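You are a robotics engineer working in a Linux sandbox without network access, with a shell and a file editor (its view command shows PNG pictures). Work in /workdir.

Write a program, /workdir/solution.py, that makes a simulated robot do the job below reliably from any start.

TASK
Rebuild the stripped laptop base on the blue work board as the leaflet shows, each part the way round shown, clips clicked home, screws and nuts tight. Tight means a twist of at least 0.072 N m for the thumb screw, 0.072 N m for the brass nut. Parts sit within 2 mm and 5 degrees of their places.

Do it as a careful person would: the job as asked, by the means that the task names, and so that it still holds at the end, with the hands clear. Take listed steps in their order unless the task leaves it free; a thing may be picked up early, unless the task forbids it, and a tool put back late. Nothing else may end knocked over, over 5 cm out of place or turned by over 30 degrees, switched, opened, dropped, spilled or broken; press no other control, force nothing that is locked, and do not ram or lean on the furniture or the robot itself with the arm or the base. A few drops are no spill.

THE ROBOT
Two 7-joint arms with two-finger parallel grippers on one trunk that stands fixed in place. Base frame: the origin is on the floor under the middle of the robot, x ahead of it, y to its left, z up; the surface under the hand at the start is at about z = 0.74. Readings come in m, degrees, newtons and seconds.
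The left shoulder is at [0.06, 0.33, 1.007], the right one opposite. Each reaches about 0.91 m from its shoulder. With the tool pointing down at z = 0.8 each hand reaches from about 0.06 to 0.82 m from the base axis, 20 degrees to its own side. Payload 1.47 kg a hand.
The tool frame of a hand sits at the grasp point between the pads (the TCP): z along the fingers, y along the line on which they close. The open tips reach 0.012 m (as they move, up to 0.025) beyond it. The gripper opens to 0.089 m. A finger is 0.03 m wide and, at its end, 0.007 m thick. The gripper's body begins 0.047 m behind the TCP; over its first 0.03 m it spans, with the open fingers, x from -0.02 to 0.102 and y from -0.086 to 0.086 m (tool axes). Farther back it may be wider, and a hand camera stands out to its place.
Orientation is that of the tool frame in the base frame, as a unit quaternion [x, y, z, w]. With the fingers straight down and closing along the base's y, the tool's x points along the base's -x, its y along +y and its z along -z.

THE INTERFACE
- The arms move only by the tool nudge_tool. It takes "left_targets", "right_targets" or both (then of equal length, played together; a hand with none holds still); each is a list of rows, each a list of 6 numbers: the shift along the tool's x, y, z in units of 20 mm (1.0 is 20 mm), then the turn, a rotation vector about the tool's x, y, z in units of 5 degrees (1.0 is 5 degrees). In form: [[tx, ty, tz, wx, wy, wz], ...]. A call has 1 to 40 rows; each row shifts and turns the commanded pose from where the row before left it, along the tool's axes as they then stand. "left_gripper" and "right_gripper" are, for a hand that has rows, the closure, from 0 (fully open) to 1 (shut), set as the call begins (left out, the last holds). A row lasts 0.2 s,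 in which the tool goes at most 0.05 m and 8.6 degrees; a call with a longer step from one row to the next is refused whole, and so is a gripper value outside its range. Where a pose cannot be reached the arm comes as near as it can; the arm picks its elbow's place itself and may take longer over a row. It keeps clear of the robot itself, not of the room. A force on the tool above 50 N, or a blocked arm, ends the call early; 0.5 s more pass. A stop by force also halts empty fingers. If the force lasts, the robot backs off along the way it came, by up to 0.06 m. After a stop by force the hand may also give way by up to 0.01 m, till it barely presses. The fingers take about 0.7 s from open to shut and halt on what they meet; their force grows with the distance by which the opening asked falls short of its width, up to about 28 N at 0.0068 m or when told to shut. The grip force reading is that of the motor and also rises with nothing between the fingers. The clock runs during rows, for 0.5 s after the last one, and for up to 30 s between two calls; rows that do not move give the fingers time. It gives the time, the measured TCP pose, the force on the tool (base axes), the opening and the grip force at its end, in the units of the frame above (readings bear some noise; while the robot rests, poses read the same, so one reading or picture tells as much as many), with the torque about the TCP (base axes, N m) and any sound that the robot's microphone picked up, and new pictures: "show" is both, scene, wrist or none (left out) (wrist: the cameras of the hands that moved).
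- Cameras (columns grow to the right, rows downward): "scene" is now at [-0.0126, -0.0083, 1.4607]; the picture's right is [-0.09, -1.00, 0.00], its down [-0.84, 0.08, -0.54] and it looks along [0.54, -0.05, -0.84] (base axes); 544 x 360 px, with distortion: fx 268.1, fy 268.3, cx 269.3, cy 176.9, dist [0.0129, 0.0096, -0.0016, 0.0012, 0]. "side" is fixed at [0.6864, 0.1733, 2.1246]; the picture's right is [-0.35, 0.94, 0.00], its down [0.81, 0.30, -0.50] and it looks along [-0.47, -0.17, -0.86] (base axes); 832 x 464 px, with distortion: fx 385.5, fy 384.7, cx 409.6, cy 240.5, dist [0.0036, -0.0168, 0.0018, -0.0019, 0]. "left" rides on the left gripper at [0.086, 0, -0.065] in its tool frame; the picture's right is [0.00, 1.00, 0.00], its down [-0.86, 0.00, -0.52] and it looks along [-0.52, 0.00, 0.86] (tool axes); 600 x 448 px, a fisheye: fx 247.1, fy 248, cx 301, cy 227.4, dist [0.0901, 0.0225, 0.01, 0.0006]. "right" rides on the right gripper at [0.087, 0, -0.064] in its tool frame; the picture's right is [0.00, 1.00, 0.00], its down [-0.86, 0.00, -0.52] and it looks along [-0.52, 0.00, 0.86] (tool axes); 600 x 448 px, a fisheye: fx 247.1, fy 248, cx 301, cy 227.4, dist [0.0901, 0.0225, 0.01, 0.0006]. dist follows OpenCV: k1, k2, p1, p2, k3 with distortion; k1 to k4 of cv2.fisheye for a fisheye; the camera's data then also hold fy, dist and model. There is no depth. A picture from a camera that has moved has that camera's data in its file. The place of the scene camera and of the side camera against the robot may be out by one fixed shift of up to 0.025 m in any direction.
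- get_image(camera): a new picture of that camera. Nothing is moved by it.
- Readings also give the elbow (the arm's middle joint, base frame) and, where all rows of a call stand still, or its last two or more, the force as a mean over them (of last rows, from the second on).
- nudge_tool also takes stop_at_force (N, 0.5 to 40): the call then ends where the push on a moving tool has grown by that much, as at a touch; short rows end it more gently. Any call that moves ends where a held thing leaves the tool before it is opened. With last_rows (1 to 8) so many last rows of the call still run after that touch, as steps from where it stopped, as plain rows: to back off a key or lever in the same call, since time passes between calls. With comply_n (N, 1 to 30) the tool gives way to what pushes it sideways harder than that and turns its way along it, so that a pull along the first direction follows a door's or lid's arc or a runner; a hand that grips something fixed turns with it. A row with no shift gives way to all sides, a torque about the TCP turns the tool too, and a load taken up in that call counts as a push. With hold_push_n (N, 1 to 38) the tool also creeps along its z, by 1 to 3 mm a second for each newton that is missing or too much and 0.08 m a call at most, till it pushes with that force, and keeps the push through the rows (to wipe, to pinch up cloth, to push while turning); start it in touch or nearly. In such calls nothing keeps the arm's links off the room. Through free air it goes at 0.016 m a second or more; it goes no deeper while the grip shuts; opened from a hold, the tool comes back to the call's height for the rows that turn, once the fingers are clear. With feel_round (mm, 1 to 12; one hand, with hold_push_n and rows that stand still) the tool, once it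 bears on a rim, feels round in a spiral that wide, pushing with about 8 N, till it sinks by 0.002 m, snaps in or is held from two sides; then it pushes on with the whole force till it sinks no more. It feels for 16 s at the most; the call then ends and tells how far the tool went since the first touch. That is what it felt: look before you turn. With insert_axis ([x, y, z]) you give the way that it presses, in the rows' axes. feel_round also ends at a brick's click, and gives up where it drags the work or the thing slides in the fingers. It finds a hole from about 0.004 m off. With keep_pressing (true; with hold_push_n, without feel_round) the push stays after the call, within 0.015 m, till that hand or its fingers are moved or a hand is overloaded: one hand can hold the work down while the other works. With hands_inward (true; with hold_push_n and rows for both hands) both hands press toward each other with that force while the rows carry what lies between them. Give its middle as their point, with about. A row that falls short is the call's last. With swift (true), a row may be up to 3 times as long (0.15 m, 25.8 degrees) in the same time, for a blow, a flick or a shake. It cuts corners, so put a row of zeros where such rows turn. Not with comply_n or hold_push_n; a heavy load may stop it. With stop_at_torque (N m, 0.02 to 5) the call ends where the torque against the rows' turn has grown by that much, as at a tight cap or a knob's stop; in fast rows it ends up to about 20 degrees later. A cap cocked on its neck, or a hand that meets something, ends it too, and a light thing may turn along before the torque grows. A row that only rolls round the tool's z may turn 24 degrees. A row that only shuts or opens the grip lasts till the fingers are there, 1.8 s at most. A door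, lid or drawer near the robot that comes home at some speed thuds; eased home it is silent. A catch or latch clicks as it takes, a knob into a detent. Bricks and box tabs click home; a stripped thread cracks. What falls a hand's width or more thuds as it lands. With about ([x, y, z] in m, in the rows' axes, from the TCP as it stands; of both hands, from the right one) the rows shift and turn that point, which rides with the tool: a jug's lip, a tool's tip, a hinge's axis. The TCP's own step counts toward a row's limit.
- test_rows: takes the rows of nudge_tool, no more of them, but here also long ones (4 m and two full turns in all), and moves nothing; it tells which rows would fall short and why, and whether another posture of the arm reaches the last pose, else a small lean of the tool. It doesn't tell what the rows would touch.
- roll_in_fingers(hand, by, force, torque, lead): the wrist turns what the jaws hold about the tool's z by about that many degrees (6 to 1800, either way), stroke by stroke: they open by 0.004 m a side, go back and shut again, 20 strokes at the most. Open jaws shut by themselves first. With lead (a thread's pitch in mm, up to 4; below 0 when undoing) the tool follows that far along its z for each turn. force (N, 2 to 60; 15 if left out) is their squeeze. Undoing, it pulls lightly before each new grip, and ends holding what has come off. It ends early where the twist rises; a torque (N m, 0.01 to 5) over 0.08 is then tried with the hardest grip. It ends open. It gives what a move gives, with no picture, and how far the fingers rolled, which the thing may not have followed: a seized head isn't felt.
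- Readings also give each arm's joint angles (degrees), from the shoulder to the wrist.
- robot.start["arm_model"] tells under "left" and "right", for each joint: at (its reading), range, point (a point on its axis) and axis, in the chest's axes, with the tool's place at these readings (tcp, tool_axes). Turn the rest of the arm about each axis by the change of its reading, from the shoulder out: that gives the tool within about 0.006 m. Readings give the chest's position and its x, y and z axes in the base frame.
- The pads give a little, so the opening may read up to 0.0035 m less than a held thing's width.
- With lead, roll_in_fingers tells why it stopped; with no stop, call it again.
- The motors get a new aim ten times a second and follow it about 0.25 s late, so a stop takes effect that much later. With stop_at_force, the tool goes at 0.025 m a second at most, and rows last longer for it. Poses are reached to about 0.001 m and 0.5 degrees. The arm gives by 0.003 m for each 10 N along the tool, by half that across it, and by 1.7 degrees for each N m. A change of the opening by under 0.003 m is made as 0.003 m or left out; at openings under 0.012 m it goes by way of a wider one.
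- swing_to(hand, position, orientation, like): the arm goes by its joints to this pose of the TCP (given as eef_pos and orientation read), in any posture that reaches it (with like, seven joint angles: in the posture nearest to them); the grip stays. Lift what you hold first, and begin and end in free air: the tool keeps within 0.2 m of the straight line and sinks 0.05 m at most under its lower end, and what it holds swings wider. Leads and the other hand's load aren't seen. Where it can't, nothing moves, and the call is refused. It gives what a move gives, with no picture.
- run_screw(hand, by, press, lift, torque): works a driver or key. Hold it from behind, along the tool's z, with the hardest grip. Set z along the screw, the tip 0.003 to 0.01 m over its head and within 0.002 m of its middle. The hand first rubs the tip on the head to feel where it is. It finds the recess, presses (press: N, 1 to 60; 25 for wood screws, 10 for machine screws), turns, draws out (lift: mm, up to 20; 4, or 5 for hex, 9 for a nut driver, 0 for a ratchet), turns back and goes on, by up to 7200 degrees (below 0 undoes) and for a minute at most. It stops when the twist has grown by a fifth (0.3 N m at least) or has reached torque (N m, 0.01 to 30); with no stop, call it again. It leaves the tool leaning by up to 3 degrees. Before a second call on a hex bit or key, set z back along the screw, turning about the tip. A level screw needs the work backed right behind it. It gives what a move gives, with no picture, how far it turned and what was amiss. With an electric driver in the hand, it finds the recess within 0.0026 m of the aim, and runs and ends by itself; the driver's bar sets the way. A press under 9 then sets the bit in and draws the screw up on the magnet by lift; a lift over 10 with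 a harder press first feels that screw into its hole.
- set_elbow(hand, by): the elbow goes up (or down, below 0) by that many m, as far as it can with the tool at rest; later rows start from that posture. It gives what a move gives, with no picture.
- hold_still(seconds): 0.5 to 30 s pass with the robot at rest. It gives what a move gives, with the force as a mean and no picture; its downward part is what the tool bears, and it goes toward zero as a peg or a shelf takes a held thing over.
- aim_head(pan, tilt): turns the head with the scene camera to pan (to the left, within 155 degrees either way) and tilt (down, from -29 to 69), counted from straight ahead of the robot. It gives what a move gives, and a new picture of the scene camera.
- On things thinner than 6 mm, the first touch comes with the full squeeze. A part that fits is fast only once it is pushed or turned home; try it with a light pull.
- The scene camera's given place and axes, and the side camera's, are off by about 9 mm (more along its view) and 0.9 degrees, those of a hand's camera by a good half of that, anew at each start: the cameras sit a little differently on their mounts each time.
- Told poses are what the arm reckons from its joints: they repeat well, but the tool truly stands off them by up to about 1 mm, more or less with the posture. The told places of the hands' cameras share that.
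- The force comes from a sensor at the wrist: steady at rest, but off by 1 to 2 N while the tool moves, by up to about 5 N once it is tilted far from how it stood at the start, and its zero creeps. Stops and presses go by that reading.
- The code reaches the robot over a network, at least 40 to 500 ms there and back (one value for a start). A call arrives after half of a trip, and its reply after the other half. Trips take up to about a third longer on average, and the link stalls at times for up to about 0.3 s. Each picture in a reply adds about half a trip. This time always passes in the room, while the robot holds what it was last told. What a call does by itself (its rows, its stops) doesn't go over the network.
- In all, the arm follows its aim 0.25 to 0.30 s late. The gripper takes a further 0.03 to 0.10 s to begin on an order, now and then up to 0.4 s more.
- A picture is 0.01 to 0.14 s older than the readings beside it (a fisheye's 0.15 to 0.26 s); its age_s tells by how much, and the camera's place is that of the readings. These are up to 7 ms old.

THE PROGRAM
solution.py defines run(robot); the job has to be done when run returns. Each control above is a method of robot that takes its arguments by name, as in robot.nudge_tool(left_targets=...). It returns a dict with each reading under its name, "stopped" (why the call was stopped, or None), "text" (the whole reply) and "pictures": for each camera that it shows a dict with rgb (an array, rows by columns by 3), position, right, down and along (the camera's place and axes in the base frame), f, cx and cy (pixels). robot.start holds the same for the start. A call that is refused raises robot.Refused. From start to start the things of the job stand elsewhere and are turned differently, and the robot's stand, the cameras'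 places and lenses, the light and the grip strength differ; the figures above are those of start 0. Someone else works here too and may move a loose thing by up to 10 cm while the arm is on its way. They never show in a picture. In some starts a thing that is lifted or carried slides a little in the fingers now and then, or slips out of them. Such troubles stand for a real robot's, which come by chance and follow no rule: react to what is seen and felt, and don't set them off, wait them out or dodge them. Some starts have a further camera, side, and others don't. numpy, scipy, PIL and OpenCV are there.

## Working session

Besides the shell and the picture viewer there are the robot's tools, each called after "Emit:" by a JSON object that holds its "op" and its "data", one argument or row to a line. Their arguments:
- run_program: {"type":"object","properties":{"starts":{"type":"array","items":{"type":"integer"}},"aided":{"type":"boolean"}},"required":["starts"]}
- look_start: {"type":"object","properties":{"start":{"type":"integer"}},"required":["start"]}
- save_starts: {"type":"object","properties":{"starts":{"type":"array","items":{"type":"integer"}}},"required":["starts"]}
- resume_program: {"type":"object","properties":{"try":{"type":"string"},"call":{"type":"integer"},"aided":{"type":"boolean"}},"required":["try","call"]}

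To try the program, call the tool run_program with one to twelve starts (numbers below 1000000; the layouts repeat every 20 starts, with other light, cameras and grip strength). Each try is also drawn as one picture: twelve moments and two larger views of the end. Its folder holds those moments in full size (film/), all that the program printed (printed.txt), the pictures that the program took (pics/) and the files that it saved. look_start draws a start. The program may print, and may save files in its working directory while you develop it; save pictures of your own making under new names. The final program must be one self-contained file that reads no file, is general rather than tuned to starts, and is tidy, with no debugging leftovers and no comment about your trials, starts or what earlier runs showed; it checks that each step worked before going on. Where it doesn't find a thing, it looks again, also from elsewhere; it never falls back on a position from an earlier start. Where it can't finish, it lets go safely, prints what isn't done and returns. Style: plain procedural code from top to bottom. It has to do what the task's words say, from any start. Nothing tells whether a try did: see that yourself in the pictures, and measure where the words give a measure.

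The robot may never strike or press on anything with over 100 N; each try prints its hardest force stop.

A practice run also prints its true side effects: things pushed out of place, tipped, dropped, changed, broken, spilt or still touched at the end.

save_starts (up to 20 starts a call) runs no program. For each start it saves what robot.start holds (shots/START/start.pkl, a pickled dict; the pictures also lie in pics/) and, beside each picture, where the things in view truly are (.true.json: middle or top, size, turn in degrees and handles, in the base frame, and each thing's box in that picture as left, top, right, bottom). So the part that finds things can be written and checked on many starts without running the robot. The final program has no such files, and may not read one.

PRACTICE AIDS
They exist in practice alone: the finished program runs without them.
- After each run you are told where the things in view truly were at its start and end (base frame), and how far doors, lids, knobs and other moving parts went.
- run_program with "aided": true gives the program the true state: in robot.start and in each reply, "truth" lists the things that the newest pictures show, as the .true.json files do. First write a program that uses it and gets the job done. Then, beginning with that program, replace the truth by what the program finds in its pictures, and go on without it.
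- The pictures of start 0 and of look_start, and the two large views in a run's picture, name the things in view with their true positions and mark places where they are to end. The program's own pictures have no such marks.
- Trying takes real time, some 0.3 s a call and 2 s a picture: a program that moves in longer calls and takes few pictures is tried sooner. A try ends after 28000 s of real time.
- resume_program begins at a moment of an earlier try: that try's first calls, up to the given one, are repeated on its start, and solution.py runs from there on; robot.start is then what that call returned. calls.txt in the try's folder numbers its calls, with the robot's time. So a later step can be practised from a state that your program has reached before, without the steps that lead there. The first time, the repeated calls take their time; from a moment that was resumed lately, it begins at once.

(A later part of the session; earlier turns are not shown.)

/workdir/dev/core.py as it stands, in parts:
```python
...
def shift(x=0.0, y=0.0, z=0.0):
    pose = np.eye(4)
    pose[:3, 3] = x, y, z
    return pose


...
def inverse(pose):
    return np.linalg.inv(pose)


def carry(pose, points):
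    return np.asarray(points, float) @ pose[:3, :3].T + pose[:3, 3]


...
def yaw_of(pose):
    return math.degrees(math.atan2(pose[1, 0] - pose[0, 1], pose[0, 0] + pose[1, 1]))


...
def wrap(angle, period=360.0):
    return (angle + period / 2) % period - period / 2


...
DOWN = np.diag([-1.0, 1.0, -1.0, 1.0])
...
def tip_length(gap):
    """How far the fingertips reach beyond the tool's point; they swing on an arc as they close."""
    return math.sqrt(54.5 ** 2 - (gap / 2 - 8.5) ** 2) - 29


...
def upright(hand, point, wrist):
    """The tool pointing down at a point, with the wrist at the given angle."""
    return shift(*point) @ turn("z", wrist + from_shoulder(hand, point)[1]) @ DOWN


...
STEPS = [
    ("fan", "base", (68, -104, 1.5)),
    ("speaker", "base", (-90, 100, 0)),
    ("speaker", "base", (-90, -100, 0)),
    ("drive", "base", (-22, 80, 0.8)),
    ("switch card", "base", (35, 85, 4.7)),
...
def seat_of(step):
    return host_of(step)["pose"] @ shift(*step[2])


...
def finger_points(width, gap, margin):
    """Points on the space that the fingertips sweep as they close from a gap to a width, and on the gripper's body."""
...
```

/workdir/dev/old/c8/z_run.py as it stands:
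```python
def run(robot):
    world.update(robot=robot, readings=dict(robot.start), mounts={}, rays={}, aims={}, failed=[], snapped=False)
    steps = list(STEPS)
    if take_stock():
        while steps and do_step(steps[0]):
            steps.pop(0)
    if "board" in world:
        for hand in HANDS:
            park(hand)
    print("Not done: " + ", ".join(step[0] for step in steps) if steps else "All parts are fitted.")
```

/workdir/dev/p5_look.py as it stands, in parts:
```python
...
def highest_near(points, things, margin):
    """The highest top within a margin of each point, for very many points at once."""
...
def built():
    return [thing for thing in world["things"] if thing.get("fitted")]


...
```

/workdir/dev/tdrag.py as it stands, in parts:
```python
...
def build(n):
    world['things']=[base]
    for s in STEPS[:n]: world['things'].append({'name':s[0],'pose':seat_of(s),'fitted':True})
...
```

```bash
cd /workdir/dev; cat p7_plan.py p8_about.py z_run.py
```

```text
# ---------------------------------------------------------------- what goes where, and how it is held

# The leaflet's steps: each part, what it is fitted to, and its place there.
STEPS = [
    ("fan", "base", (68, -104, 1.5)),
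    ("speaker", "base", (-90, 100, 0)),
    ("speaker", "base", (-90, -100, 0)),
    ("drive", "base", (-22, 80, 0.8)),
    ("switch card", "base", (35, 85, 4.7)),
    ("port card", "base", (-25, 134, 4.7)),
    ("jack", "base", (36.3, 138.5, 0)),
    ("mainboard", "base", (-18, -58, 7)),
    ("screw", "mainboard", (-46, 80, 1.6)),
    ("screw", "mainboard", (46, -8, 1.6)),
    ("processor", "mainboard", (10, -34, 4.6)),
    ("heat sink", "mainboard", (10, -34, 9)),
    ("nut", "mainboard", (10, -6, 10.6)),
    ("nut", "mainboard", (10, -62, 10.6)),
    ("memory", "mainboard", (24, 38, 4.6)),
    ("memory", "mainboard", (-28, 38, 4.6)),
    ("cell", "mainboard", (-32, -59, 3.6)),
    ("radio card", "mainboard", (-34, -26, 4.6)),
    ("battery", "base", (76, 34, 0)),
]

# How a part is lowered: the height of its guides or pegs over the seat, the force that ends the way down,
# and the greatest height over the seat at which it is let go.
ENTRIES = {
    "fan": (10, 9, 1.5), "speaker": (9, 7, 1.5), "drive": (5, 9, 2.6), "switch card": (6, 7, 1.5), "port card": (6, 7, 1.5),
    "jack": (4.5, 9, 3), "mainboard": (8, 7, 1.8), "screw": (6, 4, 3.2), "processor": (6, 4, 7), "heat sink": (14, 5, 2.6),
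    "nut": (7.5, 4, 4.2), "memory": (3, 6, 1.8), "cell": (4.5, 4, 5), "radio card": (3.5, 4, 3.5), "battery": (7, 9, 2.6),
}

# Grips in the part's frame, the best first: x, y and height of the fingertips, bearing of the closing line, width.
GRIPS = {
    "fan": [(0, 0, 6, 90, 56)],
    "speaker": [(0, y, z, 0, 16) for z in (5.5, 8.5) for y in (0, 7, -7)] + [(0, 0, 9.7, 90, 48)],
    "drive": [(0, 0, 2.5, 90, 54), (0, 0, 4.5, 90, 54)],
    "switch card": [(0, 0, 3.2, 0, 14)],
    "port card": [(0, 4, 2.8, 90, 14)],
    "jack": [(-6, 0, 6, 90, 16), (0, -9, 7.8, 0, 14), (-10, 0, 6, 90, 16)],
    "mainboard": [(10, -34, 9.2, 90, 59)],
    "screw": [(0, 0, 6, 0, 12.3)],
    "processor": [(0, 0, -1, 0, 35)],
    "heat sink": [(1.5, 0, 2, 90, 5.8)],
    "nut": [(0, 0, 4, 0, 12.4)],
    "memory": [(0, y, 0.3, 0, 30) for y in (0, 8, -8)],
    "cell": [(0, 3, -0.3, 0, 20)],
    "radio card": [(0, 0, -0.3, 90, 30)],
    "battery": [(0, y, 9, 0, 48) for y in (0, 15, -15)],
}

# The turns about its upright axis with which a part fits equally well, with room for the fingers.
TURNS = {"speaker": (0, 180), "switch card": (0, 180), "screw": range(0, 360, 30), "nut": range(0, 360, 30)}

# Where the fingertips press a part home: bearing of the closing line, gap, and height of the part's top.
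# The drive is pressed at its edges only.
PRESSES = {
    "fan": (90, 38, 10), "drive": (90, 46, 8), "jack": (0, 0, 13), "processor": (0, 0, 2.7), "memory": (90, 20, 4.2),
    "cell": (90, 0, 3.2), "radio card": (0, 0, 2.9), "battery": (90, 60, 18), "speaker": (90, 30, 13),
}

CLIPPED = ("fan", "drive", "jack", "memory", "cell", "radio card", "battery")

THREADED = ("screw", "nut")

# Parts that are held too lightly to be rubbed about on their seats.
LIGHTLY_HELD = ("processor", "cell", "radio card")

# Parts that may be dragged along under the fingertips.
DRAGGED = ("speaker", "port card", "jack", "screw", "processor", "nut", "memory", "cell", "radio card")

# The parts that lie on pads at first, and how far above the board that keeps them.
RESTS = {"mainboard": 14, "heat sink": 0, "memory": 8, "port card": 8, "switch card": 8, "processor": 8, "radio card": 8, "cell": 8}

# In a hand-over, how far a thing's top stands out of the one hand, and how much of that the other takes.
OFFERED, TAKEN = 5.0, 3.8


def on_board(x, y, z):
    return carry(world["board"]["pose"], [x, y, z])


def host_of(step):
    return next(thing for thing in built() if thing["name"] == step[1])


def seat_of(step):
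    return host_of(step)["pose"] @ shift(*step[2])


def all_but(thing):
    return [other for other in world["things"] if other is not thing]


def finger_points(width, gap, margin):
    """Points on the space that the fingertips sweep as they close from a gap to a width, and on the gripper's body."""
    xs = np.linspace(-15 - margin, 15 + margin, 13)
    ys = np.linspace(width / 2 + 1, gap / 2 + 7 + margin, 6)
    tip = tip_length(width)
    points = [(x, y, tip) for x in xs for y in ys] + [(x, y, tip - back) for x in xs[[0, -1]] for y in ys for back in (5, 10, 20, 30)]
    return np.array([(x, side * y, z) for x, y, z in points + [(102, 30, -45), (0, 86, -45)] for side in (1, -1)])


def crowding(tool, width, gap, obstacles):
    """A cost for fingers that would come down on or close to something."""
    cost = 0.0
    for margin, weight in ((0.5, 30), (2.5, 2)):
        points = carry(tool, finger_points(width, gap, margin))
        depths = heights_under(points, obstacles) + 0.2 - points[:, 2]
        cost += weight * (np.clip(depths.max(), 0, 1) + np.mean(np.clip(depths, 0, 4)))
    return cost


def strain(hand, tool):
    """A cost for a pose at or beyond the limits of an arm, near the other arm's shoulder, or with the camera near the leaflet."""
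    distance, across = (from_shoulder(whose, tool[:3, 3] - 150 * tool[:3, 2] * [1, 1, 0])[0] for whose in (hand, other_hand(hand)))
    beyond = carry(inverse(world["board"]["pose"]) @ tool, [110, 0, -65])[0] - 200
    twist = abs(wrist_angle(hand, tool) - 180)
    return (2 * max(distance - REACH, 0) + 0.02 * max(distance - 600, 0) + 0.04 * max(230 - distance, 0) + 0.15 * max(220 - across, 0)
            + 5 * max(twist - 168, 0) + 0.06 * max(twist - 140, 0) + max(beyond, 0))


def effort(hand, tool):
    return strain(hand, tool) + abs(wrist_angle(hand, tool) - present_wrist_angle(hand)) / 90


def setbacks(tool, gap):
    """A cost for a grip that is like those that have failed."""
    cost = 0
    for failed, failed_gap in world["failed"]:
        distance = math.dist(tool[:3, 3], failed[:3, 3])
        if distance < 13 and abs(tool[:3, 1] @ failed[:3, 1]) > 0.93:
            cost += 10 if distance < 2.5 and gap > failed_gap - 0.5 else 7
    return cost


def grip_pose(grip, flip):
    """The tool's pose in the frame of the part that it holds."""
    x, y, tip, bearing, width = grip
    return shift(x, y, tip + tip_length(width - 1)) @ turn("z", bearing + 90 + flip) @ DOWN


def best_turn(name, hand, seat, held, wrist):
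    """The cost and the turn of the best way for a hand to bring a part on to its seat."""
    ends = {angle: seat @ turn("z", angle) @ held for angle in TURNS.get(name, (0,))}
    return min((strain(hand, end) + abs(wrist_angle(hand, end) - wrist) / 90, angle) for angle, end in ends.items())


def upright_plans(thing, seat, hand):
    """Ways to take a thing from above: to put it on its seat, or else to move it to where it is better had."""
    name = thing["name"]
    spins = range(0, 360, 30) if name in ROUND else [0]
    for angle, (rank, grip), flip in itertools.product(spins, enumerate(GRIPS[name]), (0, 180)):
        pose, held = thing["pose"] @ turn("z", angle), grip_pose(grip, flip)
        cost = best_turn(name, hand, seat, held, wrist_angle(hand, pose @ held))[0]
        yield {"pose": pose, "held": held, "width": grip[4], "purpose": "put" if cost < 25 else "move", "cost": min(cost, 25) + 0.6 * rank}


def sidelong_plans(thing):
    """Ways to take a thing by two opposite sides as it lies: just to move it or, if fallen, to hand it over.

    For that, its top stays free for the other hand; of a thin thing, one end does."""
    name, pose = thing["name"], thing["pose"]
    down = -laid_flat(name, pose)[2, :3]
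    on_end = abs(down[2]) > 0.5
    for angle in range(0, 360, 30 if on_end and name in ROUND else 90):
        axes = frame([0, 0, 0], down, [1, 0, 0] if on_end else [0, 0, -1]) @ turn("z", angle)
        corners = corners_of(SHAPES[name], inverse(axes))
        bottom, height = corners[:, 2].max(), np.ptp(corners[:, 2])
        for rise in (-1, 0.3, 2.2, OFFERED - 0.8, 8.5):
            held_corners, met_corners = (corners[corners[:, 2] < bottom - rise - over] for over in (1.1, -0.3))
            if rise > height * (0.45 if name in ROUND else 0.65) or np.ptp(met_corners[:, 1]) > np.ptp(held_corners[:, 1]) + 0.8:
                continue
            low, high = held_corners[:, 1].min(), held_corners[:, 1].max()
            face = held_corners[np.abs(held_corners[:, 1] - (low + high) / 2) > (high - low) / 2 - 0.5, 0]
            places = [((face.min() + face.max()) / 2 + along, "move", 27 + 0.15 * abs(along))
                      for along in (0, 6, -6, 10, -10, 12, -12, 15, -15) if abs(along) < 11.5 + np.ptp(face) / 2]
            if down[2] > 0.5 and rise == OFFERED - 0.8:
                places.append((places[0][0], "hand over", 0))
            elif down[2] > 0.5 and height < OFFERED and name not in ROUND:
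                places += [(places[0][0] + end * 17, "hand over", 0) for end in (1, -1)]
            elif not on_end and angle == 0 and np.ptp(corners[:, 0]) > OFFERED + 3:
                places.append((corners[:, 0].min() + OFFERED + 15, "hand over", 0))
            for x, purpose, cost in places if high - low < FULL_GAP - 4 else ():
                held = axes @ shift(x, (low + high) / 2, bottom - rise - tip_length(high - low - 1))
                yield {"pose": pose, "held": held, "width": high - low, "purpose": purpose, "cost": cost + abs(rise - min(2.2, height - 4)) / 3}


def plan_grasp(thing, seat, hands):
    """The best way to take a thing, with room for the fingers, or None."""
    name, plans, best = thing["name"], [], None
    sidelong = [] if name in ("heat sink", "mainboard") else list(sidelong_plans(thing))
    ground = heights_under(middle_of(name, thing["pose"])[None], [])[0]
    for hand in hands:
        onward = min(strain(other_hand(hand), upright(other_hand(hand), seat[:3, 3], 180)), 40) * (name in THREADED)
        for plan in sidelong + (list(upright_plans(thing, seat, hand)) if tilt_of(thing["pose"]) < 45 else []):
            tool = plan["pose"] @ plan["held"]
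            sunk = np.clip(ground - carry(tool, [0, 0, tip_length(plan["width"])])[2], 0, 2)
            tool = shift(0, 0, max(sunk - 0.3, 0)) @ tool
            plans.append({**plan, "hand": hand, "tool": tool, "held": inverse(plan["pose"]) @ tool, "grounded": sunk > 0,
                          "cost": plan["cost"] + effort(hand, tool) + onward * (plan["purpose"] == "hand over")})
    obstacles = [other for other in all_but(thing) if math.dist(other["pose"][:2, 3], thing["pose"][:2, 3]) < 300]
    for plan in sorted(plans, key=lambda plan: plan["cost"])[:400]:
        for play_room, extra in ((9, 0), (6, 0.7), (3.5, 2.5)):
            gap = min(plan["width"] + play_room, FULL_GAP)
            cost = plan["cost"] + extra + setbacks(plan["tool"], gap)
            if best is None or cost < best["cost"]:
                crowded = crowding(shift(0, 0, 0.8 * plan["grounded"]) @ plan["tool"], plan["width"], gap, obstacles)
                if best is None or cost + crowded < best["cost"]:
                    best = {**plan, "cost": cost + crowded, "gap": gap, "crowded": crowded > 15}
    return best


def underside(thing):
    """Points all over the lower surface of a thing as it lies."""
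    corners, back = corners_of(SHAPES[thing["name"]], thing["pose"]), inverse(thing["pose"])
    points = np.array(list(itertools.product(*[np.arange(low + 0.5, high, 2) for low, high in zip(corners.min(0), corners.max(0))][:2], [0])))
    eye = points.mean(0) - [0, 0, 1e5]
    shares = cast(SHAPES[thing["name"]], carry(back, eye), carry(back, points))[1]
    return (eye + shares[:, None] * (points - eye))[np.isfinite(shares)]


def plan_drag(thing, hand):
    """Where to set the shut fingertips on a thing, and the shift that takes it to more room without climbing over anything."""
    ways = np.array([[length * turn("z", bearing)[:3, 0] for length in range(0, 61, 6)] for bearing in range(0, 360, 15)])

    def depths(points, margin):
        moved = ways[:, :, None] + np.expand_dims(points, (-3, -4))
        return highest_near(moved, all_but(thing), margin) - moved[..., 2]

    middle, tips, touches = middle_of(thing["name"], thing["pose"]), finger_points(-2, 0, 0)[:156], []
    for wrist, offset in itertools.product(range(40, 321, 20), (0, 9, -9)):
        tool = upright(hand, middle, wrist) @ shift(offset, 0, 0)
        touches.append(shift(0, 0, heights_under(carry(tool, tips), [thing]).max() - carry(tool, tips)[0, 2]) @ tool)
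    sunk = depths(underside(thing), 0).max(-1)
    sunk -= max(sunk[0, 0], 0)
    climbs = np.maximum(sunk - np.minimum.accumulate(np.maximum(sunk, -6), 1) - 1, 0)
    crowds = np.clip(depths(underside(thing), 11) - np.minimum(sunk, 0)[..., None], 0, 5).mean(-1)
    rubs = np.maximum(depths(np.array([carry(tool, tips[::3]) for tool in touches]), 2).max(-1) + 0.5, 0)
    costs = 3 * np.maximum.accumulate(climbs + rubs, -1) + 2 * crowds + 0.02 * np.linalg.norm(ways, axis=-1)
    costs += 0.3 * np.array([effort(hand, tool) + setbacks(tool, 0) for tool in touches])[:, None, None]
    touch, bearing, length = np.unravel_index(costs[..., 2:].argmin(), costs[..., 2:].shape)
    return touches[touch], ways[bearing, length + 2]


def free_place(thing, hand, seat):
    """A point on the board with room round it for a thing and the fingers, within reach of both hands and near a seat."""
    hulls = [cv2.convexHull(corners_of(solids_of(other), other["pose"])[:, :2].astype(np.float32)) for other in all_but(thing)]
    needed = 35 + max(solid["radius"] + np.linalg.norm(solid["middle"][:2]) for solid in SHAPES[thing["name"]])

    def cost(point):
        room = min(-cv2.pointPolygonTest(hull, tuple(point[:2]), True) for hull in hulls)
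        strains = [strain(h, upright(h, point, 180)) for h in HANDS]
        return max(needed - room, 0) + strains[HANDS.index(hand)] + min(sum(strains), 15) + 0.03 * math.dist(point, seat[:3, 3])

    return min((on_board(x, y, -3) for x in range(-165, 91, 15) for y in range(-390, 400, 15)), key=cost)


# ---------------------------------------------------------------- getting about

def within_reach(hand, pose, nearest=230):
    """The pose, moved to where the arm reaches with ease and keeps off the leaflet and the other arm's shoulder."""
    pose = pose.copy()
    pose[0, 3] = min(pose[0, 3], on_board(110, 0, 0)[0])
    for whose, least, most in ((other_hand(hand), 200, np.inf), (hand, nearest, 690)):
        distance, bearing = from_shoulder(whose, pose[:3, 3])
        pose[:2, 3] += (np.clip(distance, least, most) - distance) * turn("z", bearing)[:2, 0]
    return pose


def overlooking(hand, point, height, wrist=None):
    """A pose from which the hand's camera sees the surroundings of a point."""
    wrist = 180 - 140 * side_of(hand) if wrist is None else wrist
    return within_reach(hand, upright(hand, [*point[:2], level_of_board() + height], wrist) @ shift(-40, 0, 0), 290)


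def raised(pose, height):
    return shift(0, 0, max(level_of_board() + height - pose[2, 3], 0)) @ pose


def clear_of_things(pose, gap, room):
    """The pose, raised till the fingertips have some room under them."""
    points = carry(pose, finger_points(0, gap, 5))
    return shift(0, 0, max((heights_under(points, world["things"]) + room - points[:, 2]).max(), 0)) @ pose


def easy_wrist(hand):
    return float(np.clip(present_wrist_angle(hand), 60, 300))


def unwind(hand):
    """Goes up, and brings the arm into an easy posture."""
    move({hand: [raised(tool_pose(hand), 160)]})
    swing(hand, within_reach(hand, upright(hand, tool_pose(hand)[:3, 3], easy_wrist(hand)), 350))


def skimming(pose, thing, plan):
    """Stops on the way to a pose, or to just above it, that keep a held thing low over what lies under it."""
    corners = corners_of(SHAPES[thing["name"]])
    bulk = itertools.product(*[np.linspace(low, high, 2 + int((high - low) / 10)) for low, high in zip(corners.min(0), corners.max(0))])
    load = np.r_[carry(plan["grip"], list(bulk)), finger_points(plan["width"], plan["width"], 0)]
    stops = poses_through(plan["hand"], [pose], 20)
    points = np.array([carry(stop, load) for stop in stops])
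    needs = (np.maximum(highest_near(points, all_but(thing), 8), level_of_board() + 9) + 7 - points[..., 2]).max(1)
    apart = np.abs(np.arange(len(stops))[:, None] - np.arange(len(stops)))
    lifts = (needs - 8 * np.maximum(apart - 1, 0)).max(1)
    return [shift(0, 0, max(lift, 0)) @ stop for lift, stop in zip(lifts, stops)]


def overhead(hand, pose, height):
    """Stops that lead up, across and down to a pose."""
    now = aim_of(hand)
    stops = [] if close(shift(0, 0, pose[2, 3] - now[2, 3]) @ now, pose, 15, 15) else [raised(now, height), raised(pose, height)]
    return [stop for stop, end in zip(stops, (now, pose)) if stop[2, 3] > end[2, 3] + 1] + [pose]


def travel(hand, pose, gap=None, rest=2, height=85, load=None):
    """Goes to a pose, empty or with a load; if the arm's posture is in the way, it takes a better one and tries again."""
    for attempt in range(2):
        if attempt or wound_up(hand) or flipped(hand):
            note("UNWIND", attempt, inverse(pose) @ tool_pose(hand), reading(hand, "joint angles"))
            unwind(hand)
        stops = skimming(pose, *load) if load else overhead(hand, pose, height)
        reply = move({hand: stops}, None if gap is None else {hand: gap}, 25 if load else 45, rest)
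        if close(tool_pose(hand), stops[-1], 5, 3) and not flipped(hand) or "left the tool" in reply["text"]:
            break


def parking_pose(hand, wrist, height=150):
    return upright(hand, [400, 520 * side_of(hand), level_of_board() + height], wrist)


def park(hand):
    pose = parking_pose(hand, easy_wrist(hand))
    if math.dist(tool_pose(hand)[:3, 3], pose[:3, 3]) > 60:
        travel(hand, pose, rest=0)


# ---------------------------------------------------------------- learning where everything is

def find_base(views):
    sightings = [s for view in views for s in find("base", [view], (500, 0), (250, 400), 745, 3)]
    return max((s for s in sightings if s["rating"] > 1.5), key=rating_of, default=None)


def locate_base():
    """Finds the base in the first pictures, or else from higher up and farther back. Tells whether it did."""
    pictures = world["robot"].start["pictures"]
    base = find_base([make_view(hand, pictures[hand]) for hand in HANDS])
    for x, y in ((400, 150), (330, 200), (470, 130)):
        if base is None:
            move({hand: [shift(x, y * side_of(hand), 1040) @ DOWN] for hand in HANDS}, rest=2)
            base = find_base([look(hand) for hand in HANDS])
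    if base is not None:
        note("base", base["pose"], base["rating"])
        base.update(pose=laid_flat("base", base["pose"]), fitted=True)
        world.update(base=base, things=[base], board={"name": "board", "pose": base["pose"]})
    return base is not None


def survey_middle(hand):
    views = []
    for x, y in ((-150, 70 * side_of(hand)), (-20, 0)):
        travel(hand, overlooking(hand, on_board(x, y, 0), 145), FULL_GAP)
        views.append(look(hand))
    return views


def survey_ends():
    """Pictures of both ends of the board, taken with both hands at once."""
    views = []
    for x, y in ((-160, 400), (-160, 240), (-50, 240), (50, 240), (50, 400), (-50, 400)):
        move({hand: [overlooking(hand, on_board(x, y * side_of(hand), 0), 145)] for hand in HANDS}, dict.fromkeys(HANDS, FULL_GAP), rest=1)
        views += [look(hand) for hand in HANDS]
    return views


def calibrate(hand):
    """Looks at the bare base from many sides and touches its floor, to learn how the hand's camera sits.

    Returns two wide views of the base's surroundings, or None if the pictures don't agree."""
    views = survey_middle(hand)
    sightings = find("base", views[-1:], on_board(0, 0, 0)[:2], (30, 30), level_of_board(), 1) or [world["base"]]
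    base = fit(SHAPES["base"], laid_flat("base", sightings[0]["pose"]), views, [9, 9, 9, 0.1, 0.1, 2], (12, 6, 3, 2))[0]
    for wrist in (140, 55, -30):
        move({hand: [upright(hand, carry(base, [-20, -55, 60]), 180 - side_of(hand) * wrist)]}, {hand: 0}, rest=2)
        views.append(look(hand))
    mount, base, agreement = solve_mount(views, base)
    note("mount", hand, mount[:3, 3], base, agreement)
    if agreement < 0.3:
        return None
    pose = tool_pose(hand)
    pose[:2, 3] = carry(base, [-20, -55, 0])[:2]
    advance(hand, pose @ shift(0, 0, 60), 4)
    rise = tool_pose(hand)[2, 3] - tip_length(0) + 0.3 - carry(base, [-20, -55, 0])[2]
    world["mounts"][hand] = shift(0, 0, -rise) @ mount
    world["base"]["pose"] = world["board"]["pose"] = shift(0, 0, rise) @ base
    note("calibrated", hand, rise, world["base"]["pose"])
    travel(hand, parking_pose(hand, 180 - 140 * side_of(hand)), rest=0)
    return [remounted(view, world["mounts"][hand]) for view in views[:2]]


def doubt(name, pose):
    """How much speaks against a sighting: it is off the table or of a known thing, or a small thing would lie in another."""
    middle = middle_of(name, pose)
    x, y, _ = carry(inverse(world["board"]["pose"]), middle)
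    if not (-238 < x < 170 and abs(y) < 550):
        return 10
    if any(thing["name"] == name and math.dist(middle_of(name, thing["pose"]), middle) < 10 for thing in world["things"]):
        return 10
    points = middle + [(3, 0, 0), (-3, 0, 0), (0, 3, 0), (0, -3, 0)]
    loose = [thing for thing in world["things"] if thing["name"] not in (name, "support") and not thing.get("fitted")]
    return 1.5 * (name in SMALL and np.any(heights_under(points, loose) > max(middle[2], level_of_board() + 1)))


def search(name, views, count, centre, extent, heights):
    """The likeliest things of a kind within an extent of a centre, at about one of these heights over the board."""
    sightings = [s for height in heights for s in find(name, views, centre[:2], extent, level_of_board() + height, 2 + 3 * count)]
    for sighting in sightings:
        sighting.update(rating=sighting["rating"] - doubt(name, sighting["pose"]), misses=0, fumbles=0)
    found = []
    for _ in range(count):
        best = max(sightings, key=rating_of, default=None)
        if best and best["rating"] > (0.5 if name in GRIPS else 1.5):
            found.append(best)
            note("found", name, best["pose"], best["rating"])
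            for view in views:
                explain([best], view, 300)
            sightings = [s for s in sightings if s is not best and (
                math.dist(middle_of(name, s["pose"]), middle_of(name, best["pose"])) > 3 * SHAPES[name][0]["radius"]
                or suitability(name, s["pose"], best_views(name, s["pose"], views, 3)) > 0.3)]
    return found


def pad_under(thing):
    """The pad that a part lies on at first, and that stays behind as an obstacle."""
    corners = 0.7 * SHAPES[thing["name"]][0]["corners"]
    low, high = corners.min(0), corners.max(0)
    return {"name": "support", "pose": thing["pose"].copy(), "solids": [box(low[0], high[0], low[1], high[1], -20, -0.5, "pink")]}


def take_stock():
    """Finds the base, calibrates both hand cameras on it, and finds the parts. Tells whether it could."""
    if not locate_base():
        return False
    for hand in HANDS:
        swing(hand, parking_pose(hand, 180 - 140 * side_of(hand), 200))
    views = []
    for hand in HANDS:
        wide = calibrate(hand) or calibrate(hand)
        if wide is None:
            return False
        views += wide
    views += survey_ends()
    for view in views:
        view.pop("usual", None)
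    world["board"]["pose"] = fit(SHAPES["board"], world["board"]["pose"], views, [2, 2, 0.01, 0.01, 0.01, 0.5], (5, 3, 2, 1.5))[0]
    for view in views:
        explain([world["base"]], view, 3000)
    for name in ("mainboard", "battery", "drive", "fan", "heat sink", "foam", "memory", "port card", "switch card",
                 "processor", "radio card", "cell", "speaker", "nut", "jack", "sticker", "screw", "pad"):
        count = max(1, sum(step[0] == name for step in STEPS))
        found = search(name, views, count, on_board(-45, 0, 0), (190, 510), [RESTS.get(name, 0)])
        world["things"] += found + [pad_under(thing) for thing in found if name in RESTS]
    return True


def account_for(views, sought=None):
    """Marks the known things in the views: all of them, or those near a thing that is sought."""
    known = [other for other in all_but(sought) if other["name"] in SHAPES and (
        sought is None or math.dist(other["pose"][:2, 3], sought["pose"][:2, 3]) < 60 + SHAPES[other["name"]][0]["radius"])]
    for view in views:
        explain(known, view, 15)
    return views


def survey_round(point):
    """Pictures of the surroundings of a point, taken with the nearer hand."""
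    hand, views = min(HANDS, key=lambda hand: from_shoulder(hand, point)[0]), []
    park(other_hand(hand))
    for offset in ((-50, -60, 0), (-50, 60, 0), (50, 60, 0), (50, -60, 0)):
        travel(hand, overlooking(hand, point + offset, 125, easy_wrist(hand)), FULL_GAP)
        views.append(look(hand))
    return account_for(views)


def look_for(name, point):
    """Yields sightings of a missing part: from round a point, then from ever farther off. The weak ones come last."""
    centres, weak = [on_board(x, y, 0) for x in (-125, 35) for y in (-375, -125, 125, 375)], []
    for centre in [point] + sorted(centres, key=lambda centre: math.dist(centre, point)):
        found = search(name, survey_round(centre), 2, centre, (125, 140), (0, 10))
        weak += [sighting for sighting in found if sighting["rating"] <= 2]
        yield from (sighting for sighting in found if sighting["rating"] > 2)
    yield from sorted(weak, key=rating_of, reverse=True)[:3]


def run(robot):
    world.update(robot=robot, readings=dict(robot.start), mounts={}, rays={}, aims={}, failed=[], upset=False, snapped=False)
    steps = list(STEPS)
    if take_stock():
        while steps and do_step(steps[0]):
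            steps.pop(0)
    if "board" in world:
        for hand in HANDS:
            park(hand)
    print("Not done: " + ", ".join(step[0] for step in steps) if steps else "All parts are fitted.")
```

```bash
cd /workdir/dev; cat devhead.py; cat mkrun.py; cat tdrag.py; cat lg.sh
```

```text
import pickle, time, traceback, zlib, base64
np.set_printoptions(precision=2, suppress=True, linewidth=200)
DEV = {"calls": 0, "pics": 0, "t0": time.time(), "keys": set()}
def show(x):
    if isinstance(x, np.ndarray) and x.shape == (4, 4): return f"[{x[:3,3]} r{rotation_of(x).round(1)}]"
    if isinstance(x, (float, np.floating)): return f"{x:.2f}"
    return str(x)
def note(*items):
    with open("log.txt", "a") as f: f.write(f"{DEV['calls']:4d} p{DEV['pics']:03d} {world['readings']['time']:6.1f} " + " ".join(show(x) for x in items) + "\n")
_ask = ask
def ask(control, **arguments):
    DEV["calls"] += 1
    if time.time() - DEV["t0"] > LIMIT: note("TIME LIMIT"); raise TimeoutError("dev time limit")
    reply = _ask(control, **arguments)
    with open("replies.txt", "a") as f: f.write(f"#{DEV['calls']} {control} { {k: (len(v) if 'targets' in k else v) for k, v in arguments.items()} }\n{reply['text']}\n")
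    if "truth" in reply: DEV["truth"] = reply["truth"]
    odd = [l for l in reply["text"].splitlines() if not l.startswith(("time", "left_", "right_", "chest", "head pan", "left joints", "right joints", "taken")) and "as much as was asked" not in l and l.strip()]
    if odd and control != "get_image": note("   !!", control, " | ".join(odd)[:300])
    return reply
_look = look
def look(camera):
    view = _look(camera)
    DEV["pics"] += 1
    keep = {k: v for k, v in view.items() if k not in ("picture", "tones", "usual")}
    keep["png"] = cv2.imencode(".png", view["picture"].astype(np.uint8))[1]
    keep["things"] = world.get("things"); keep["truth"] = DEV.pop("truth", None); DEV["last"] = keep["truth"]; keep["gap"] = gap_of(camera) if camera in HANDS else 0
    pickle.dump(keep, open(f"p{DEV['pics']:03d}.pkl", "wb"))
    return view
def save_state(tag):
    pickle.dump({**{k: v for k, v in world.items() if k not in ("robot", "rays", "readings")}, "dev": dict(DEV), "arm_model": world["readings"]["arm_model"]}, open(f"state_{tag}.pkl", "wb"))
    note("STATE", tag, "real", round(time.time() - DEV["t0"]))
def begin(robot, state=None):
    world.update(robot=robot, readings=dict(robot.start), mounts={}, rays={}, aims={}, failed=[], upset=False, snapped=False)
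    if state:
        state = pickle.loads(zlib.decompress(base64.b64decode(state)))
        DEV.update(state.pop("dev"), t0=time.time()); world["readings"].setdefault("arm_model", state.pop("arm_model")); world.update(state)
def layout(robot):
    things = robot.start.get("truth") or []
    things = things["things"] if isinstance(things, dict) else things
    seen = [np.array(t["centre"][:2]) * 1000 for t in things]
    costs = [sum(min(30, min(math.dist(p, q) for q in SPOTS[L])) for p in seen) for L in range(20)]
    note("LAYOUT", int(np.argmin(costs)), np.sort(costs)[:3], len(seen))
    return int(np.argmin(costs))
SPOTS={0:[(281,273),(312,243),(314,-292),(335,-152),(335,-64),(335,38),(351,-508),(382,252),(410,-315),(418,265),(425,125),(452,357),(485,-466),(487,357),(510,135),(558,-370)],1:[(245,301),(248,181),(269,430),(270,-175),(285,-52),(285,36),(285,138),(321,-434),(360,-215),(368,365),(375,225),(385,-335),(386,306),(460,235),(474,423),(508,-270)],2:[(412,364),(413,-204),(420,-397),(423,209),(435,-102),(435,-14),(435,88),(468,-459),(510,-265),(518,315),(525,175),(532,358),(575,375),(610,185),(632,429),(658,-320)],3:[(392,-202),(435,48),(435,136),(435,238),(437,472),(440,-98),(452,-328),(455,354),(460,542),(518,465),(525,325),(540,-317),(564,511),(610,335),(629,496),(658,-170)],4:[(223,189),(250,-70),(254,327),(266,414),(285,-2),(285,86),(285,188),(306,-351),(334,-176),(338,359),(368,415),(375,275),(408,479),(434,-359),(460,285),(508,-220)],5:[(324,327),(381,-164),(385,-2),(385,86),(385,188),(390,-321),(395,434),(468,415),(475,275),(486,-177),(501,-365),(501,513),(556,406),(560,285),(575,468),(608,-220)],6:[(279,-44),(293,339),(313,-295),(335,48),(335,136),(335,238),(362,549),(364,-206),(404,504),(410,-115),(418,465),(425,325),(455,442),(510,335),(511,496),(558,-170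)],7:[(401,-122),(401,326),(406,-330),(435,-2),(435,86),(435,188),(440,495),(510,-165),(518,415),(524,-328),(525,275),(529,533),(576,490),(604,440),(610,285),(658,-220)],8:[(327,-153),(330,292),(330,450),(344,-377),(365,-121),(385,-2),(385,86),(385,188),(425,440),(426,242),(466,-258),(468,415),(475,275),(560,285),(570,504),(608,-220)],9:[(317,339),(328,-426),(371,247),(385,-102),(385,-14),(385,88),(386,324),(393,208),(404,-444),(460,-265),(468,315),(471,-375),(475,175),(485,415),(560,185),(608,-320)],10:[(386,-238),(392,193),(405,319),(435,-52),(435,36),(435,138),(449,427),(469,-387),(510,-295),(510,-215),(518,365),(525,225),(538,294),(610,235),(658,-270),(660,440)],11:[(227,-415),(257,285),(262,402),(285,-52),(285,36),(285,138),(313,437),(314,-416),(331,-246),(364,295),(368,365),(375,225),(389,-384),(449,454),(460,235),(508,-270)],12:[(321,28),(335,-216),(354,435),(358,283),(385,-2),(385,86),(385,188),(414,502),(460,-307),(460,-165),(468,415),(475,275),(546,492),(560,285),(582,434),(608,-220)],13:[(233,-417),(247,-44),(285,-152),(285,-64),(285,38),(311,276),(342,-525),(360,-315),(368,265),(369,-399),(375,125),(387,357),(398,196),(460,135),(480,249),(508,-370)],14:[(329,-367),(329,319),(342,83),(385,-52),(385,36),(385,138),(391,410),(416,-295),(418,-211),(458,-431),(468,365),(475,225),(526,313),(532,457),(560,235),(608,-270)],15:[(373,289),(413,-298),(435,-52),(435,36),(435,138),(440,387),(450,439),(482,-419),(485,-215),(517,-349),(518,365),(525,225),(609,248),(613,454),(641,421),(658,-270)],16:[(385,-323),(392,36),(425,-428),(426,183),(435,-152),(435,-64),(435,38),(472,97),(481,355),(510,-315),(518,265),(525,125),(540,-403),(561,351),(610,135),(658,-370)],17:[(375,-225),(384,285),(435,-52),(435,36),(435,138),(444,419),(469,254),(470,-347),(499,-432),(508,-212),(518,365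),(525,225),(557,467),(587,405),(610,235),(658,-270)],18:[(275,230),(293,-330),(295,-240),(306,418),(335,48),(335,136),(335,238),(354,-162),(375,-246),(376,525),(418,465),(425,325),(463,499),(491,411),(510,335),(558,-170)],19:[(276,-259),(293,35),(304,333),(320,-464),(323,-233),(335,-102),(335,-14),(335,88),(339,368),(385,238),(410,-265),(418,315),(425,175),(464,258),(510,185),(558,-320)]}
_bring = bring
def bring(thing, plan, pose):
    rng = DEV.setdefault("rng", np.random.default_rng(int(abs(thing["pose"][0, 3]) * 1000)))
    hand = plan["hand"]
    if DEV.get("drops", 0) < 1 or tilt_of(pose @ DOWN) > 20 or plan["purpose"] != "put": return _bring(thing, plan, pose)
    DEV["drops"] -= 1
    move({hand: [aim_of(hand) @ shift(0, 0, -12)]}, stride=4)
    if not still_held(thing, plan): return False
    if wound_up(hand) or flipped(hand): unwind(hand)
    stops = skimming(pose, thing, plan)
    inside = [i for i, s in enumerate(stops) if np.all(np.abs((inverse(world["base"]["pose"]) @ s)[:2, 3]) < [120, 165])] or [len(stops) - 1]
    k = max(int(rng.choice(inside)) - 1, 1)
    move({hand: stops[:k]}, stride=25)
    move({hand: stops[k:k + 2] or stops[-1:]}, {hand: min(plan["width"] + 8, FULL_GAP)}, stride=12, rest=1)
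    note("DROPPED", thing["name"], (inverse(world["base"]["pose"]) @ tool_pose(hand) @ plan["grip"])[:3, 3])
    return still_held(thing, plan)
_do_step = do_step
def do_step(step):
    DEV["drops"] = int(DEV.get("p", 0))
    return _do_step(step)
def fake_flip(i):
    """Turns a part over by the hand-over, to practise on it."""
    step = STEPS[i]; name = step[0]; note("FLIP", name); world.update(upset=False, failed=[])
    thing = next_part(step, iter(())); plan = approach(thing, seat_of(step))
    if plan is None: return
    corners = corners_of(SHAPES[name]); top = corners[:, 2].max() + corners[:, 2].min()
    F = shift(0, 0, top) @ turn("x", 180); keep = SHAPES[name]
    SHAPES[name] = [dict(s, corners=carry(F, s["corners"]), middle=carry(F, s["middle"]), normals=s["normals"] @ F[:3, :3].T, limits=s["limits"] + (s["normals"] @ F[:3, :3].T) @ F[:3, 3],
        edges=[(carry(F, e[0]), carry(F, e[1]), F[:3, :3] @ e[2], F[:3, :3] @ e[3], e[4]) for e in s["edges"]]) for s in keep]
    try:
        thing["pose"] = thing["pose"] @ F
        plan = plan_grasp(thing, seat_of(step), [plan["hand"]]); hand = plan["hand"]
        note("flip plan", plan["purpose"], plan["held"], plan["cost"])
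        travel(hand, plan["tool"] @ shift(0, 0, -19), plan["gap"], height=62)
        if plan["purpose"] == "hand over": move_part(thing, step, plan)
    finally:
        SHAPES[name] = keep; thing["pose"] = thing["pose"] @ F
    DEV["upset"] = True; save_state(f"flip{i}")
_next_part = next_part
def next_part(step, leads):
    if DEV.pop("upset", None): world["upset"] = True
    return _next_part(step, leads)
def show_underside(i):
    step = STEPS[i]; thing = next_part(step, iter(())); plan = approach(thing, seat_of(step)); note("SHOW", step[0])
    if plan and take(thing, plan):
        giver = plan["hand"]; taker = other_hand(giver)
        if bring(thing, plan, shift(430, 0, level_of_board() + 190) @ turn("z", 90 * side_of(giver)) @ DOWN @ turn("y", 90)):
            travel(taker, tool_pose(giver) @ shift(0, 0, 90) @ turn("x", 180) @ shift(-45, 0, 0), FULL_GAP); look(taker); park(taker)
            lay_down(thing, plan, seat_of(step))
def measure_twist(hand, point, offset):
    set_gap(hand, 16.5); stay(hand, 2); f0, m0 = reading(hand, "force"), reading(hand, "moment")
    set_gap(hand, 10); out = []
    for angle in (0, 3, 3):
        play({hand: [aim_of(hand)] + [aim_of(hand) @ shift(-offset, 0, 0) @ turn("z", angle * k / 2) @ shift(offset, 0, 0) for k in (1, 2)]})
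        f, m = reading(hand, "force") - f0, reading(hand, "moment") - m0
        out.append((m[2], (m + np.cross((tool_pose(hand)[:3, 3] - point) / 1000, f))[2]))
    note("TWIST", np.ravel(out) * 100)
def measure_by_rolling(hand, point, height):
    if DEV.get("edge") and height < 6.6:
        point = set_round_head(hand, point - [0, 0, 0.5], 200, 19); roll(hand, point, 200, 19)
        for torque in (0.08, 0.12): ask("roll_in_fingers", hand=hand, by=120, force=25, torque=torque, lead=0.05)
        let_go_of_head(hand)
_tighten = tighten
def tighten(step, hand):
    if DEV.get("loose"): return True
    return _tighten(step, hand)
TRUE_NAMES = {'speaker':'laptop speaker','mainboard':'laptop mainboard'}
def true_place(name, pose):
    things = DEV.get("last") or []
    things = things["things"] if isinstance(things, dict) else things
    near = [t for t in things if name in t["name"] and "base" not in t["name"]]
    if not near: return ""
    t = min(near, key=lambda t: math.dist(np.array(t["centre"]) * 1000, pose[:3, 3]))
    o = OFFS[world["layout"]]
    return f"TRUE {np.array(t['centre']) * 1000 - [490 + o[0], -80 + o[1], 751]} yaw {t.get('yaw')} tilt {t.get('tilt')}"
OFFS={0:(0,0),1:(-50,100),11:(-50,100),2:(100,50),3:(100,200),4:(-50,150),5:(50,150),8:(50,150),12:(50,150),6:(0,200),18:(0,200),7:(100,150),9:(50,50),10:(100,100),15:(100,100),17:(100,100),13:(-50,0),14:(50,100),16:(100,0),19:(0,50)}
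"""python mkrun.py 'plan dict or ALL' [states: L=path ...] -> e_run.py   (L f: fresh start with a saved stock)"""
import sys,pickle,zlib,base64
plans=sys.argv[1]; states={}; limit=int(sys.argv.pop(2))
if plans=='ALL': plans='{L: list(range(19)) for L in range(20)}'
for a in sys.argv[2:]:
    L,p=a.split('='); st=pickle.load(open('/workdir/runs/'+p,'rb'))
    st['dev']={k:st['dev'][k] for k in ('calls','pics')}
    if 'stock' in p and L.endswith('f'): st['dev']={'calls':0,'pics':0}; st['fresh']=True; [t.update(misses=0) for t in st['things']]; st['aims']={}
    states[int(L.rstrip('f'))]=base64.b64encode(zlib.compress(pickle.dumps(st))).decode()
open('/workdir/dev/e_run.py','w').write(f"""STATES={states!r}
LIMIT={limit}
PLANS={plans}
def run(robot):
    begin(robot)
    L = list(STATES)[0] if len(PLANS) == 1 and STATES else layout(robot)
    begin(robot, STATES.get(L)); world["layout"] = L
    try:
        if L not in STATES:
            if not take_stock(): print("NO STOCK"); return
            save_state("stock")
        elif world.pop("fresh", None):
            for hand in HANDS: swing(hand, parking_pose(hand, 180 - 140 * side_of(hand), 200))
        for i in PLANS[L]:
            if isinstance(i, str): exec(i); continue
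            if isinstance(i, float): DEV["p"] = i; continue
            note("STEP", i, STEPS[i][0]); ok = do_step(STEPS[i]); save_state(i)
            if not ok: print("FAILED", i, STEPS[i][0]); note("FAILED", i)
            if not ok and i in (7, 10, 11): break
        for hand in HANDS: park(hand)
        note("END")
    except Exception:
        traceback.print_exc()
""")
"""static check of grasp room and drags on the built laptop"""
from data import *
core.note=lambda *a:None
st=pickle.load(open('/workdir/runs/014_start132/state_stock.pkl','rb')); v=pic('014_start132',30); setw('014_start132',v)
world.update(failed=[],upset=False); base=world['base']; base['pose']=world['board']['pose']=true_base(12)
core.present_wrist_angle=lambda h:180
def build(n):
    world['things']=[base]
    for s in STEPS[:n]: world['things'].append({'name':s[0],'pose':seat_of(s),'fitted':True})
def settle(t):
    u=underside(t); t['pose']=shift(0,0,(heights_under(u,all_but(t))-u[:,2]).max())@t['pose']
if __name__=='__main__':
  build(10); 
  for h in HANDS:
    p=seat_of(STEPS[9])[:3,3]+[0,0,5+tip_length(12)]; o,w=free_sweep(h,p); print(h,o,w[0],w[-1],'bearing of long side',[round(wrap(yaw_of(upright(h,p,a)@DOWN)+(180 if o>0 else 0))) for a in (w[0],w[-1])])
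  rng=np.random.default_rng(int(sys.argv[2]))
  for i in eval(sys.argv[1]):
    build(i); name=STEPS[i][0]; out=[]; t0=time.time()
    for k in range(8):
        lie=turn('y',90) if name=='screw' else np.eye(4)
        t={'name':name,'pose':base['pose']@shift(rng.uniform(-120,10),rng.uniform(-140,60 if name not in('cell','screw') else 150),0)@turn('z',rng.uniform(0,360))@lie}; world['things'].append(t); settle(t)
        for n in range(4):
            world['failed']=[]
            plan=plan_grasp(t,seat_of(STEPS[i]),['left'])
            if not plan['crowded']: break
            tool,way=plan_drag(t,'left'); t['pose']=shift(*way)@t['pose']; settle(t)
        else: n=f"X{(inverse(base['pose'])@t['pose'])[:3,3].round()}"
        out.append(n); world['things'].pop()
    print(name,out,f'{time.time()-t0:.0f}s')
# lg.sh RUN STEP [max lines] [width] [extra exclude]
awk -v s="STEP $2 " 'index($0,s){p=1} p{print} p&&/STATE/{exit}' /workdir/runs/$1/log.txt | grep -v -E "examined|elbow|${5:-zzzz}" | sed -E 's/ +/ /g; s/\[ /[/g; s/ \]/]/g; s/^ //; s/nudge_tool //; s/hand out of reach, approached as far as the arm can/OOR/; s/\(1 is at the shoulder\)//; s/the commanded pose is.*//; s/tool went since the first touch/went/' | head -n ${3:-40} | cut -c1-${4:-170}
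```

```bash
cd /workdir/dev; grep -n "def highest_near" -A14 p5_look.py; grep -n "def heights_under" -A22 p5_look.py; cat > t.py <<'EOF'
from tdrag import *
build(9)
h='right'
p=seat_of(STEPS[9])[:3,3]+[0,0,5+tip_length(12)]
print(tip_length(12),tip_length(10),tip_length(16.5))
for off in (9,):
  for wrist in range(40,321,10):
    tips=carry(upright(h,p,wrist)@shift(off,0,0),finger_points(10,16.5,0))
    d=highest_near(tips[None],built(),1)[0]-tips[:,2]
    k=d.argmax()
    print(off,wrist,round(wrap(yaw_of(upright(h,p,wrist)@DOWN)+180)),d.max().round(2),carry(inverse(seat_of(STEPS[9])),tips[k]).round(1))
EOF
python t.py
```

```text
71:def highest_near(points, things, margin):
72-    """The highest top within a margin of each point, for very many points at once."""
73-    low = points[..., :2].reshape(-1, 2).min(0) - margin
74-    cells = np.rint((points[..., :2] - low) / 1.5).astype(int)
75-    grid = np.indices(cells.reshape(-1, 2).max(0) + margin + 1)
76-    tops = heights_under(np.c_[low + 1.5 * grid.reshape(2, -1).T, np.zeros(grid[0].size)], things).reshape(grid[0].shape)
77-    reach = cv2.getStructuringElement(cv2.MORPH_ELLIPSE, (2 * round(margin / 1.5) + 1,) * 2)
78-    return cv2.dilate(tops, reach)[cells[..., 0], cells[..., 1]]
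79-
80-
81-def built():
82-    return [thing for thing in world["things"] if thing.get("fitted")]
83-
84-
85-def clearance(name, pose, margin=0):
59:def heights_under(points, things):
60-    """The top of the table, the board or whichever of these things stands under each point."""
61-    tops = np.full(len(points), level_of_board() - 8)
62-    eye = points.mean(0) + [0, 0, 1e5]
63-    for thing in [world["board"], *things]:
64-        back = inverse(thing["pose"])
65-        shares = cast(solids_of(thing), carry(back, eye), carry(back, points))[1]
66-        hit = np.isfinite(shares)
67-        tops[hit] = np.maximum(tops[hit], eye[2] + shares[hit] * (points[hit, 2] - eye[2]))
68-    return tops
69-
70-
71-def highest_near(points, things, margin):
72-    """The highest top within a margin of each point, for very many points at once."""
73-    low = points[..., :2].reshape(-1, 2).min(0) - margin
74-    cells = np.rint((points[..., :2] - low) / 1.5).astype(int)
75-    grid = np.indices(cells.reshape(-1, 2).max(0) + margin + 1)
76-    tops = heights_under(np.c_[low + 1.5 * grid.reshape(2, -1).T, np.zeros(grid[0].size)], things).reshape(grid[0].shape)
77-    reach = cv2.getStructuringElement(cv2.MORPH_ELLIPSE, (2 * round(margin / 1.5) + 1,) * 2)
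78-    return cv2.dilate(tops, reach)[cells[..., 0], cells[..., 1]]
79-
80-
81-def built():
25.442630355264797 25.38749856354859 25.499426602488214
9 40 -107 1.94 [ -9.8 -11.7   5.1]
9 50 -97 1.94 [ -7.3 -10.7   5.1]
9 60 -87 1.94 [-5.5 -9.3  5.1]
9 70 -77 1.94 [ -5.6 -10.6   5.1]
9 80 -67 1.94 [ -9.7 -11.3   5.1]
9 90 -57 1.94 [ -9.  -10.7   5.1]
9 100 -47 1.94 [ -8.7 -10.3   5.1]
9 110 -37 1.94 [ -8.8 -10.1   5.1]
9 120 -27 1.94 [-10.  -12.1   5.1]
9 130 -17 1.94 [ -9.6 -11.1   5.1]
9 140 -7 1.94 [ -7.3 -10.8   5.1]
9 150 3 1.94 [ -5.3 -11.9   5.1]
9 160 13 1.94 [ -3.6 -10.8   5.1]
9 170 23 1.94 [ -1.7 -11.3   5.1]
9 180 33 -0.06 [-12.4   7.9   5.1]
9 190 43 -0.06 [-13.    8.7   5.1]
9 200 53 -0.06 [-12.8   8.3   5.1]
9 210 63 -0.06 [-13.    8.2   5.1]
9 220 73 -0.06 [-13.5   8.2   5.1]
9 230 83 -0.06 [-6.8  9.9  5.1]
9 240 93 -0.06 [-6.5  8.6  5.1]
9 250 103 -0.06 [-8.5  9.8  5.1]
9 260 113 -0.06 [-11.1  10.5   5.1]
9 270 123 1.94 [ -4.8 -10.3   5.1]
9 280 133 1.94 [ -2.9 -11.    5.1]
9 290 143 1.94 [ -1.  -11.4   5.1]
9 300 153 1.94 [ -0.7 -14.7   5.1]
9 310 163 1.94 [  0.  -12.1   5.1]
9 320 173 1.94 [ -0.3 -11.6   5.1]
```

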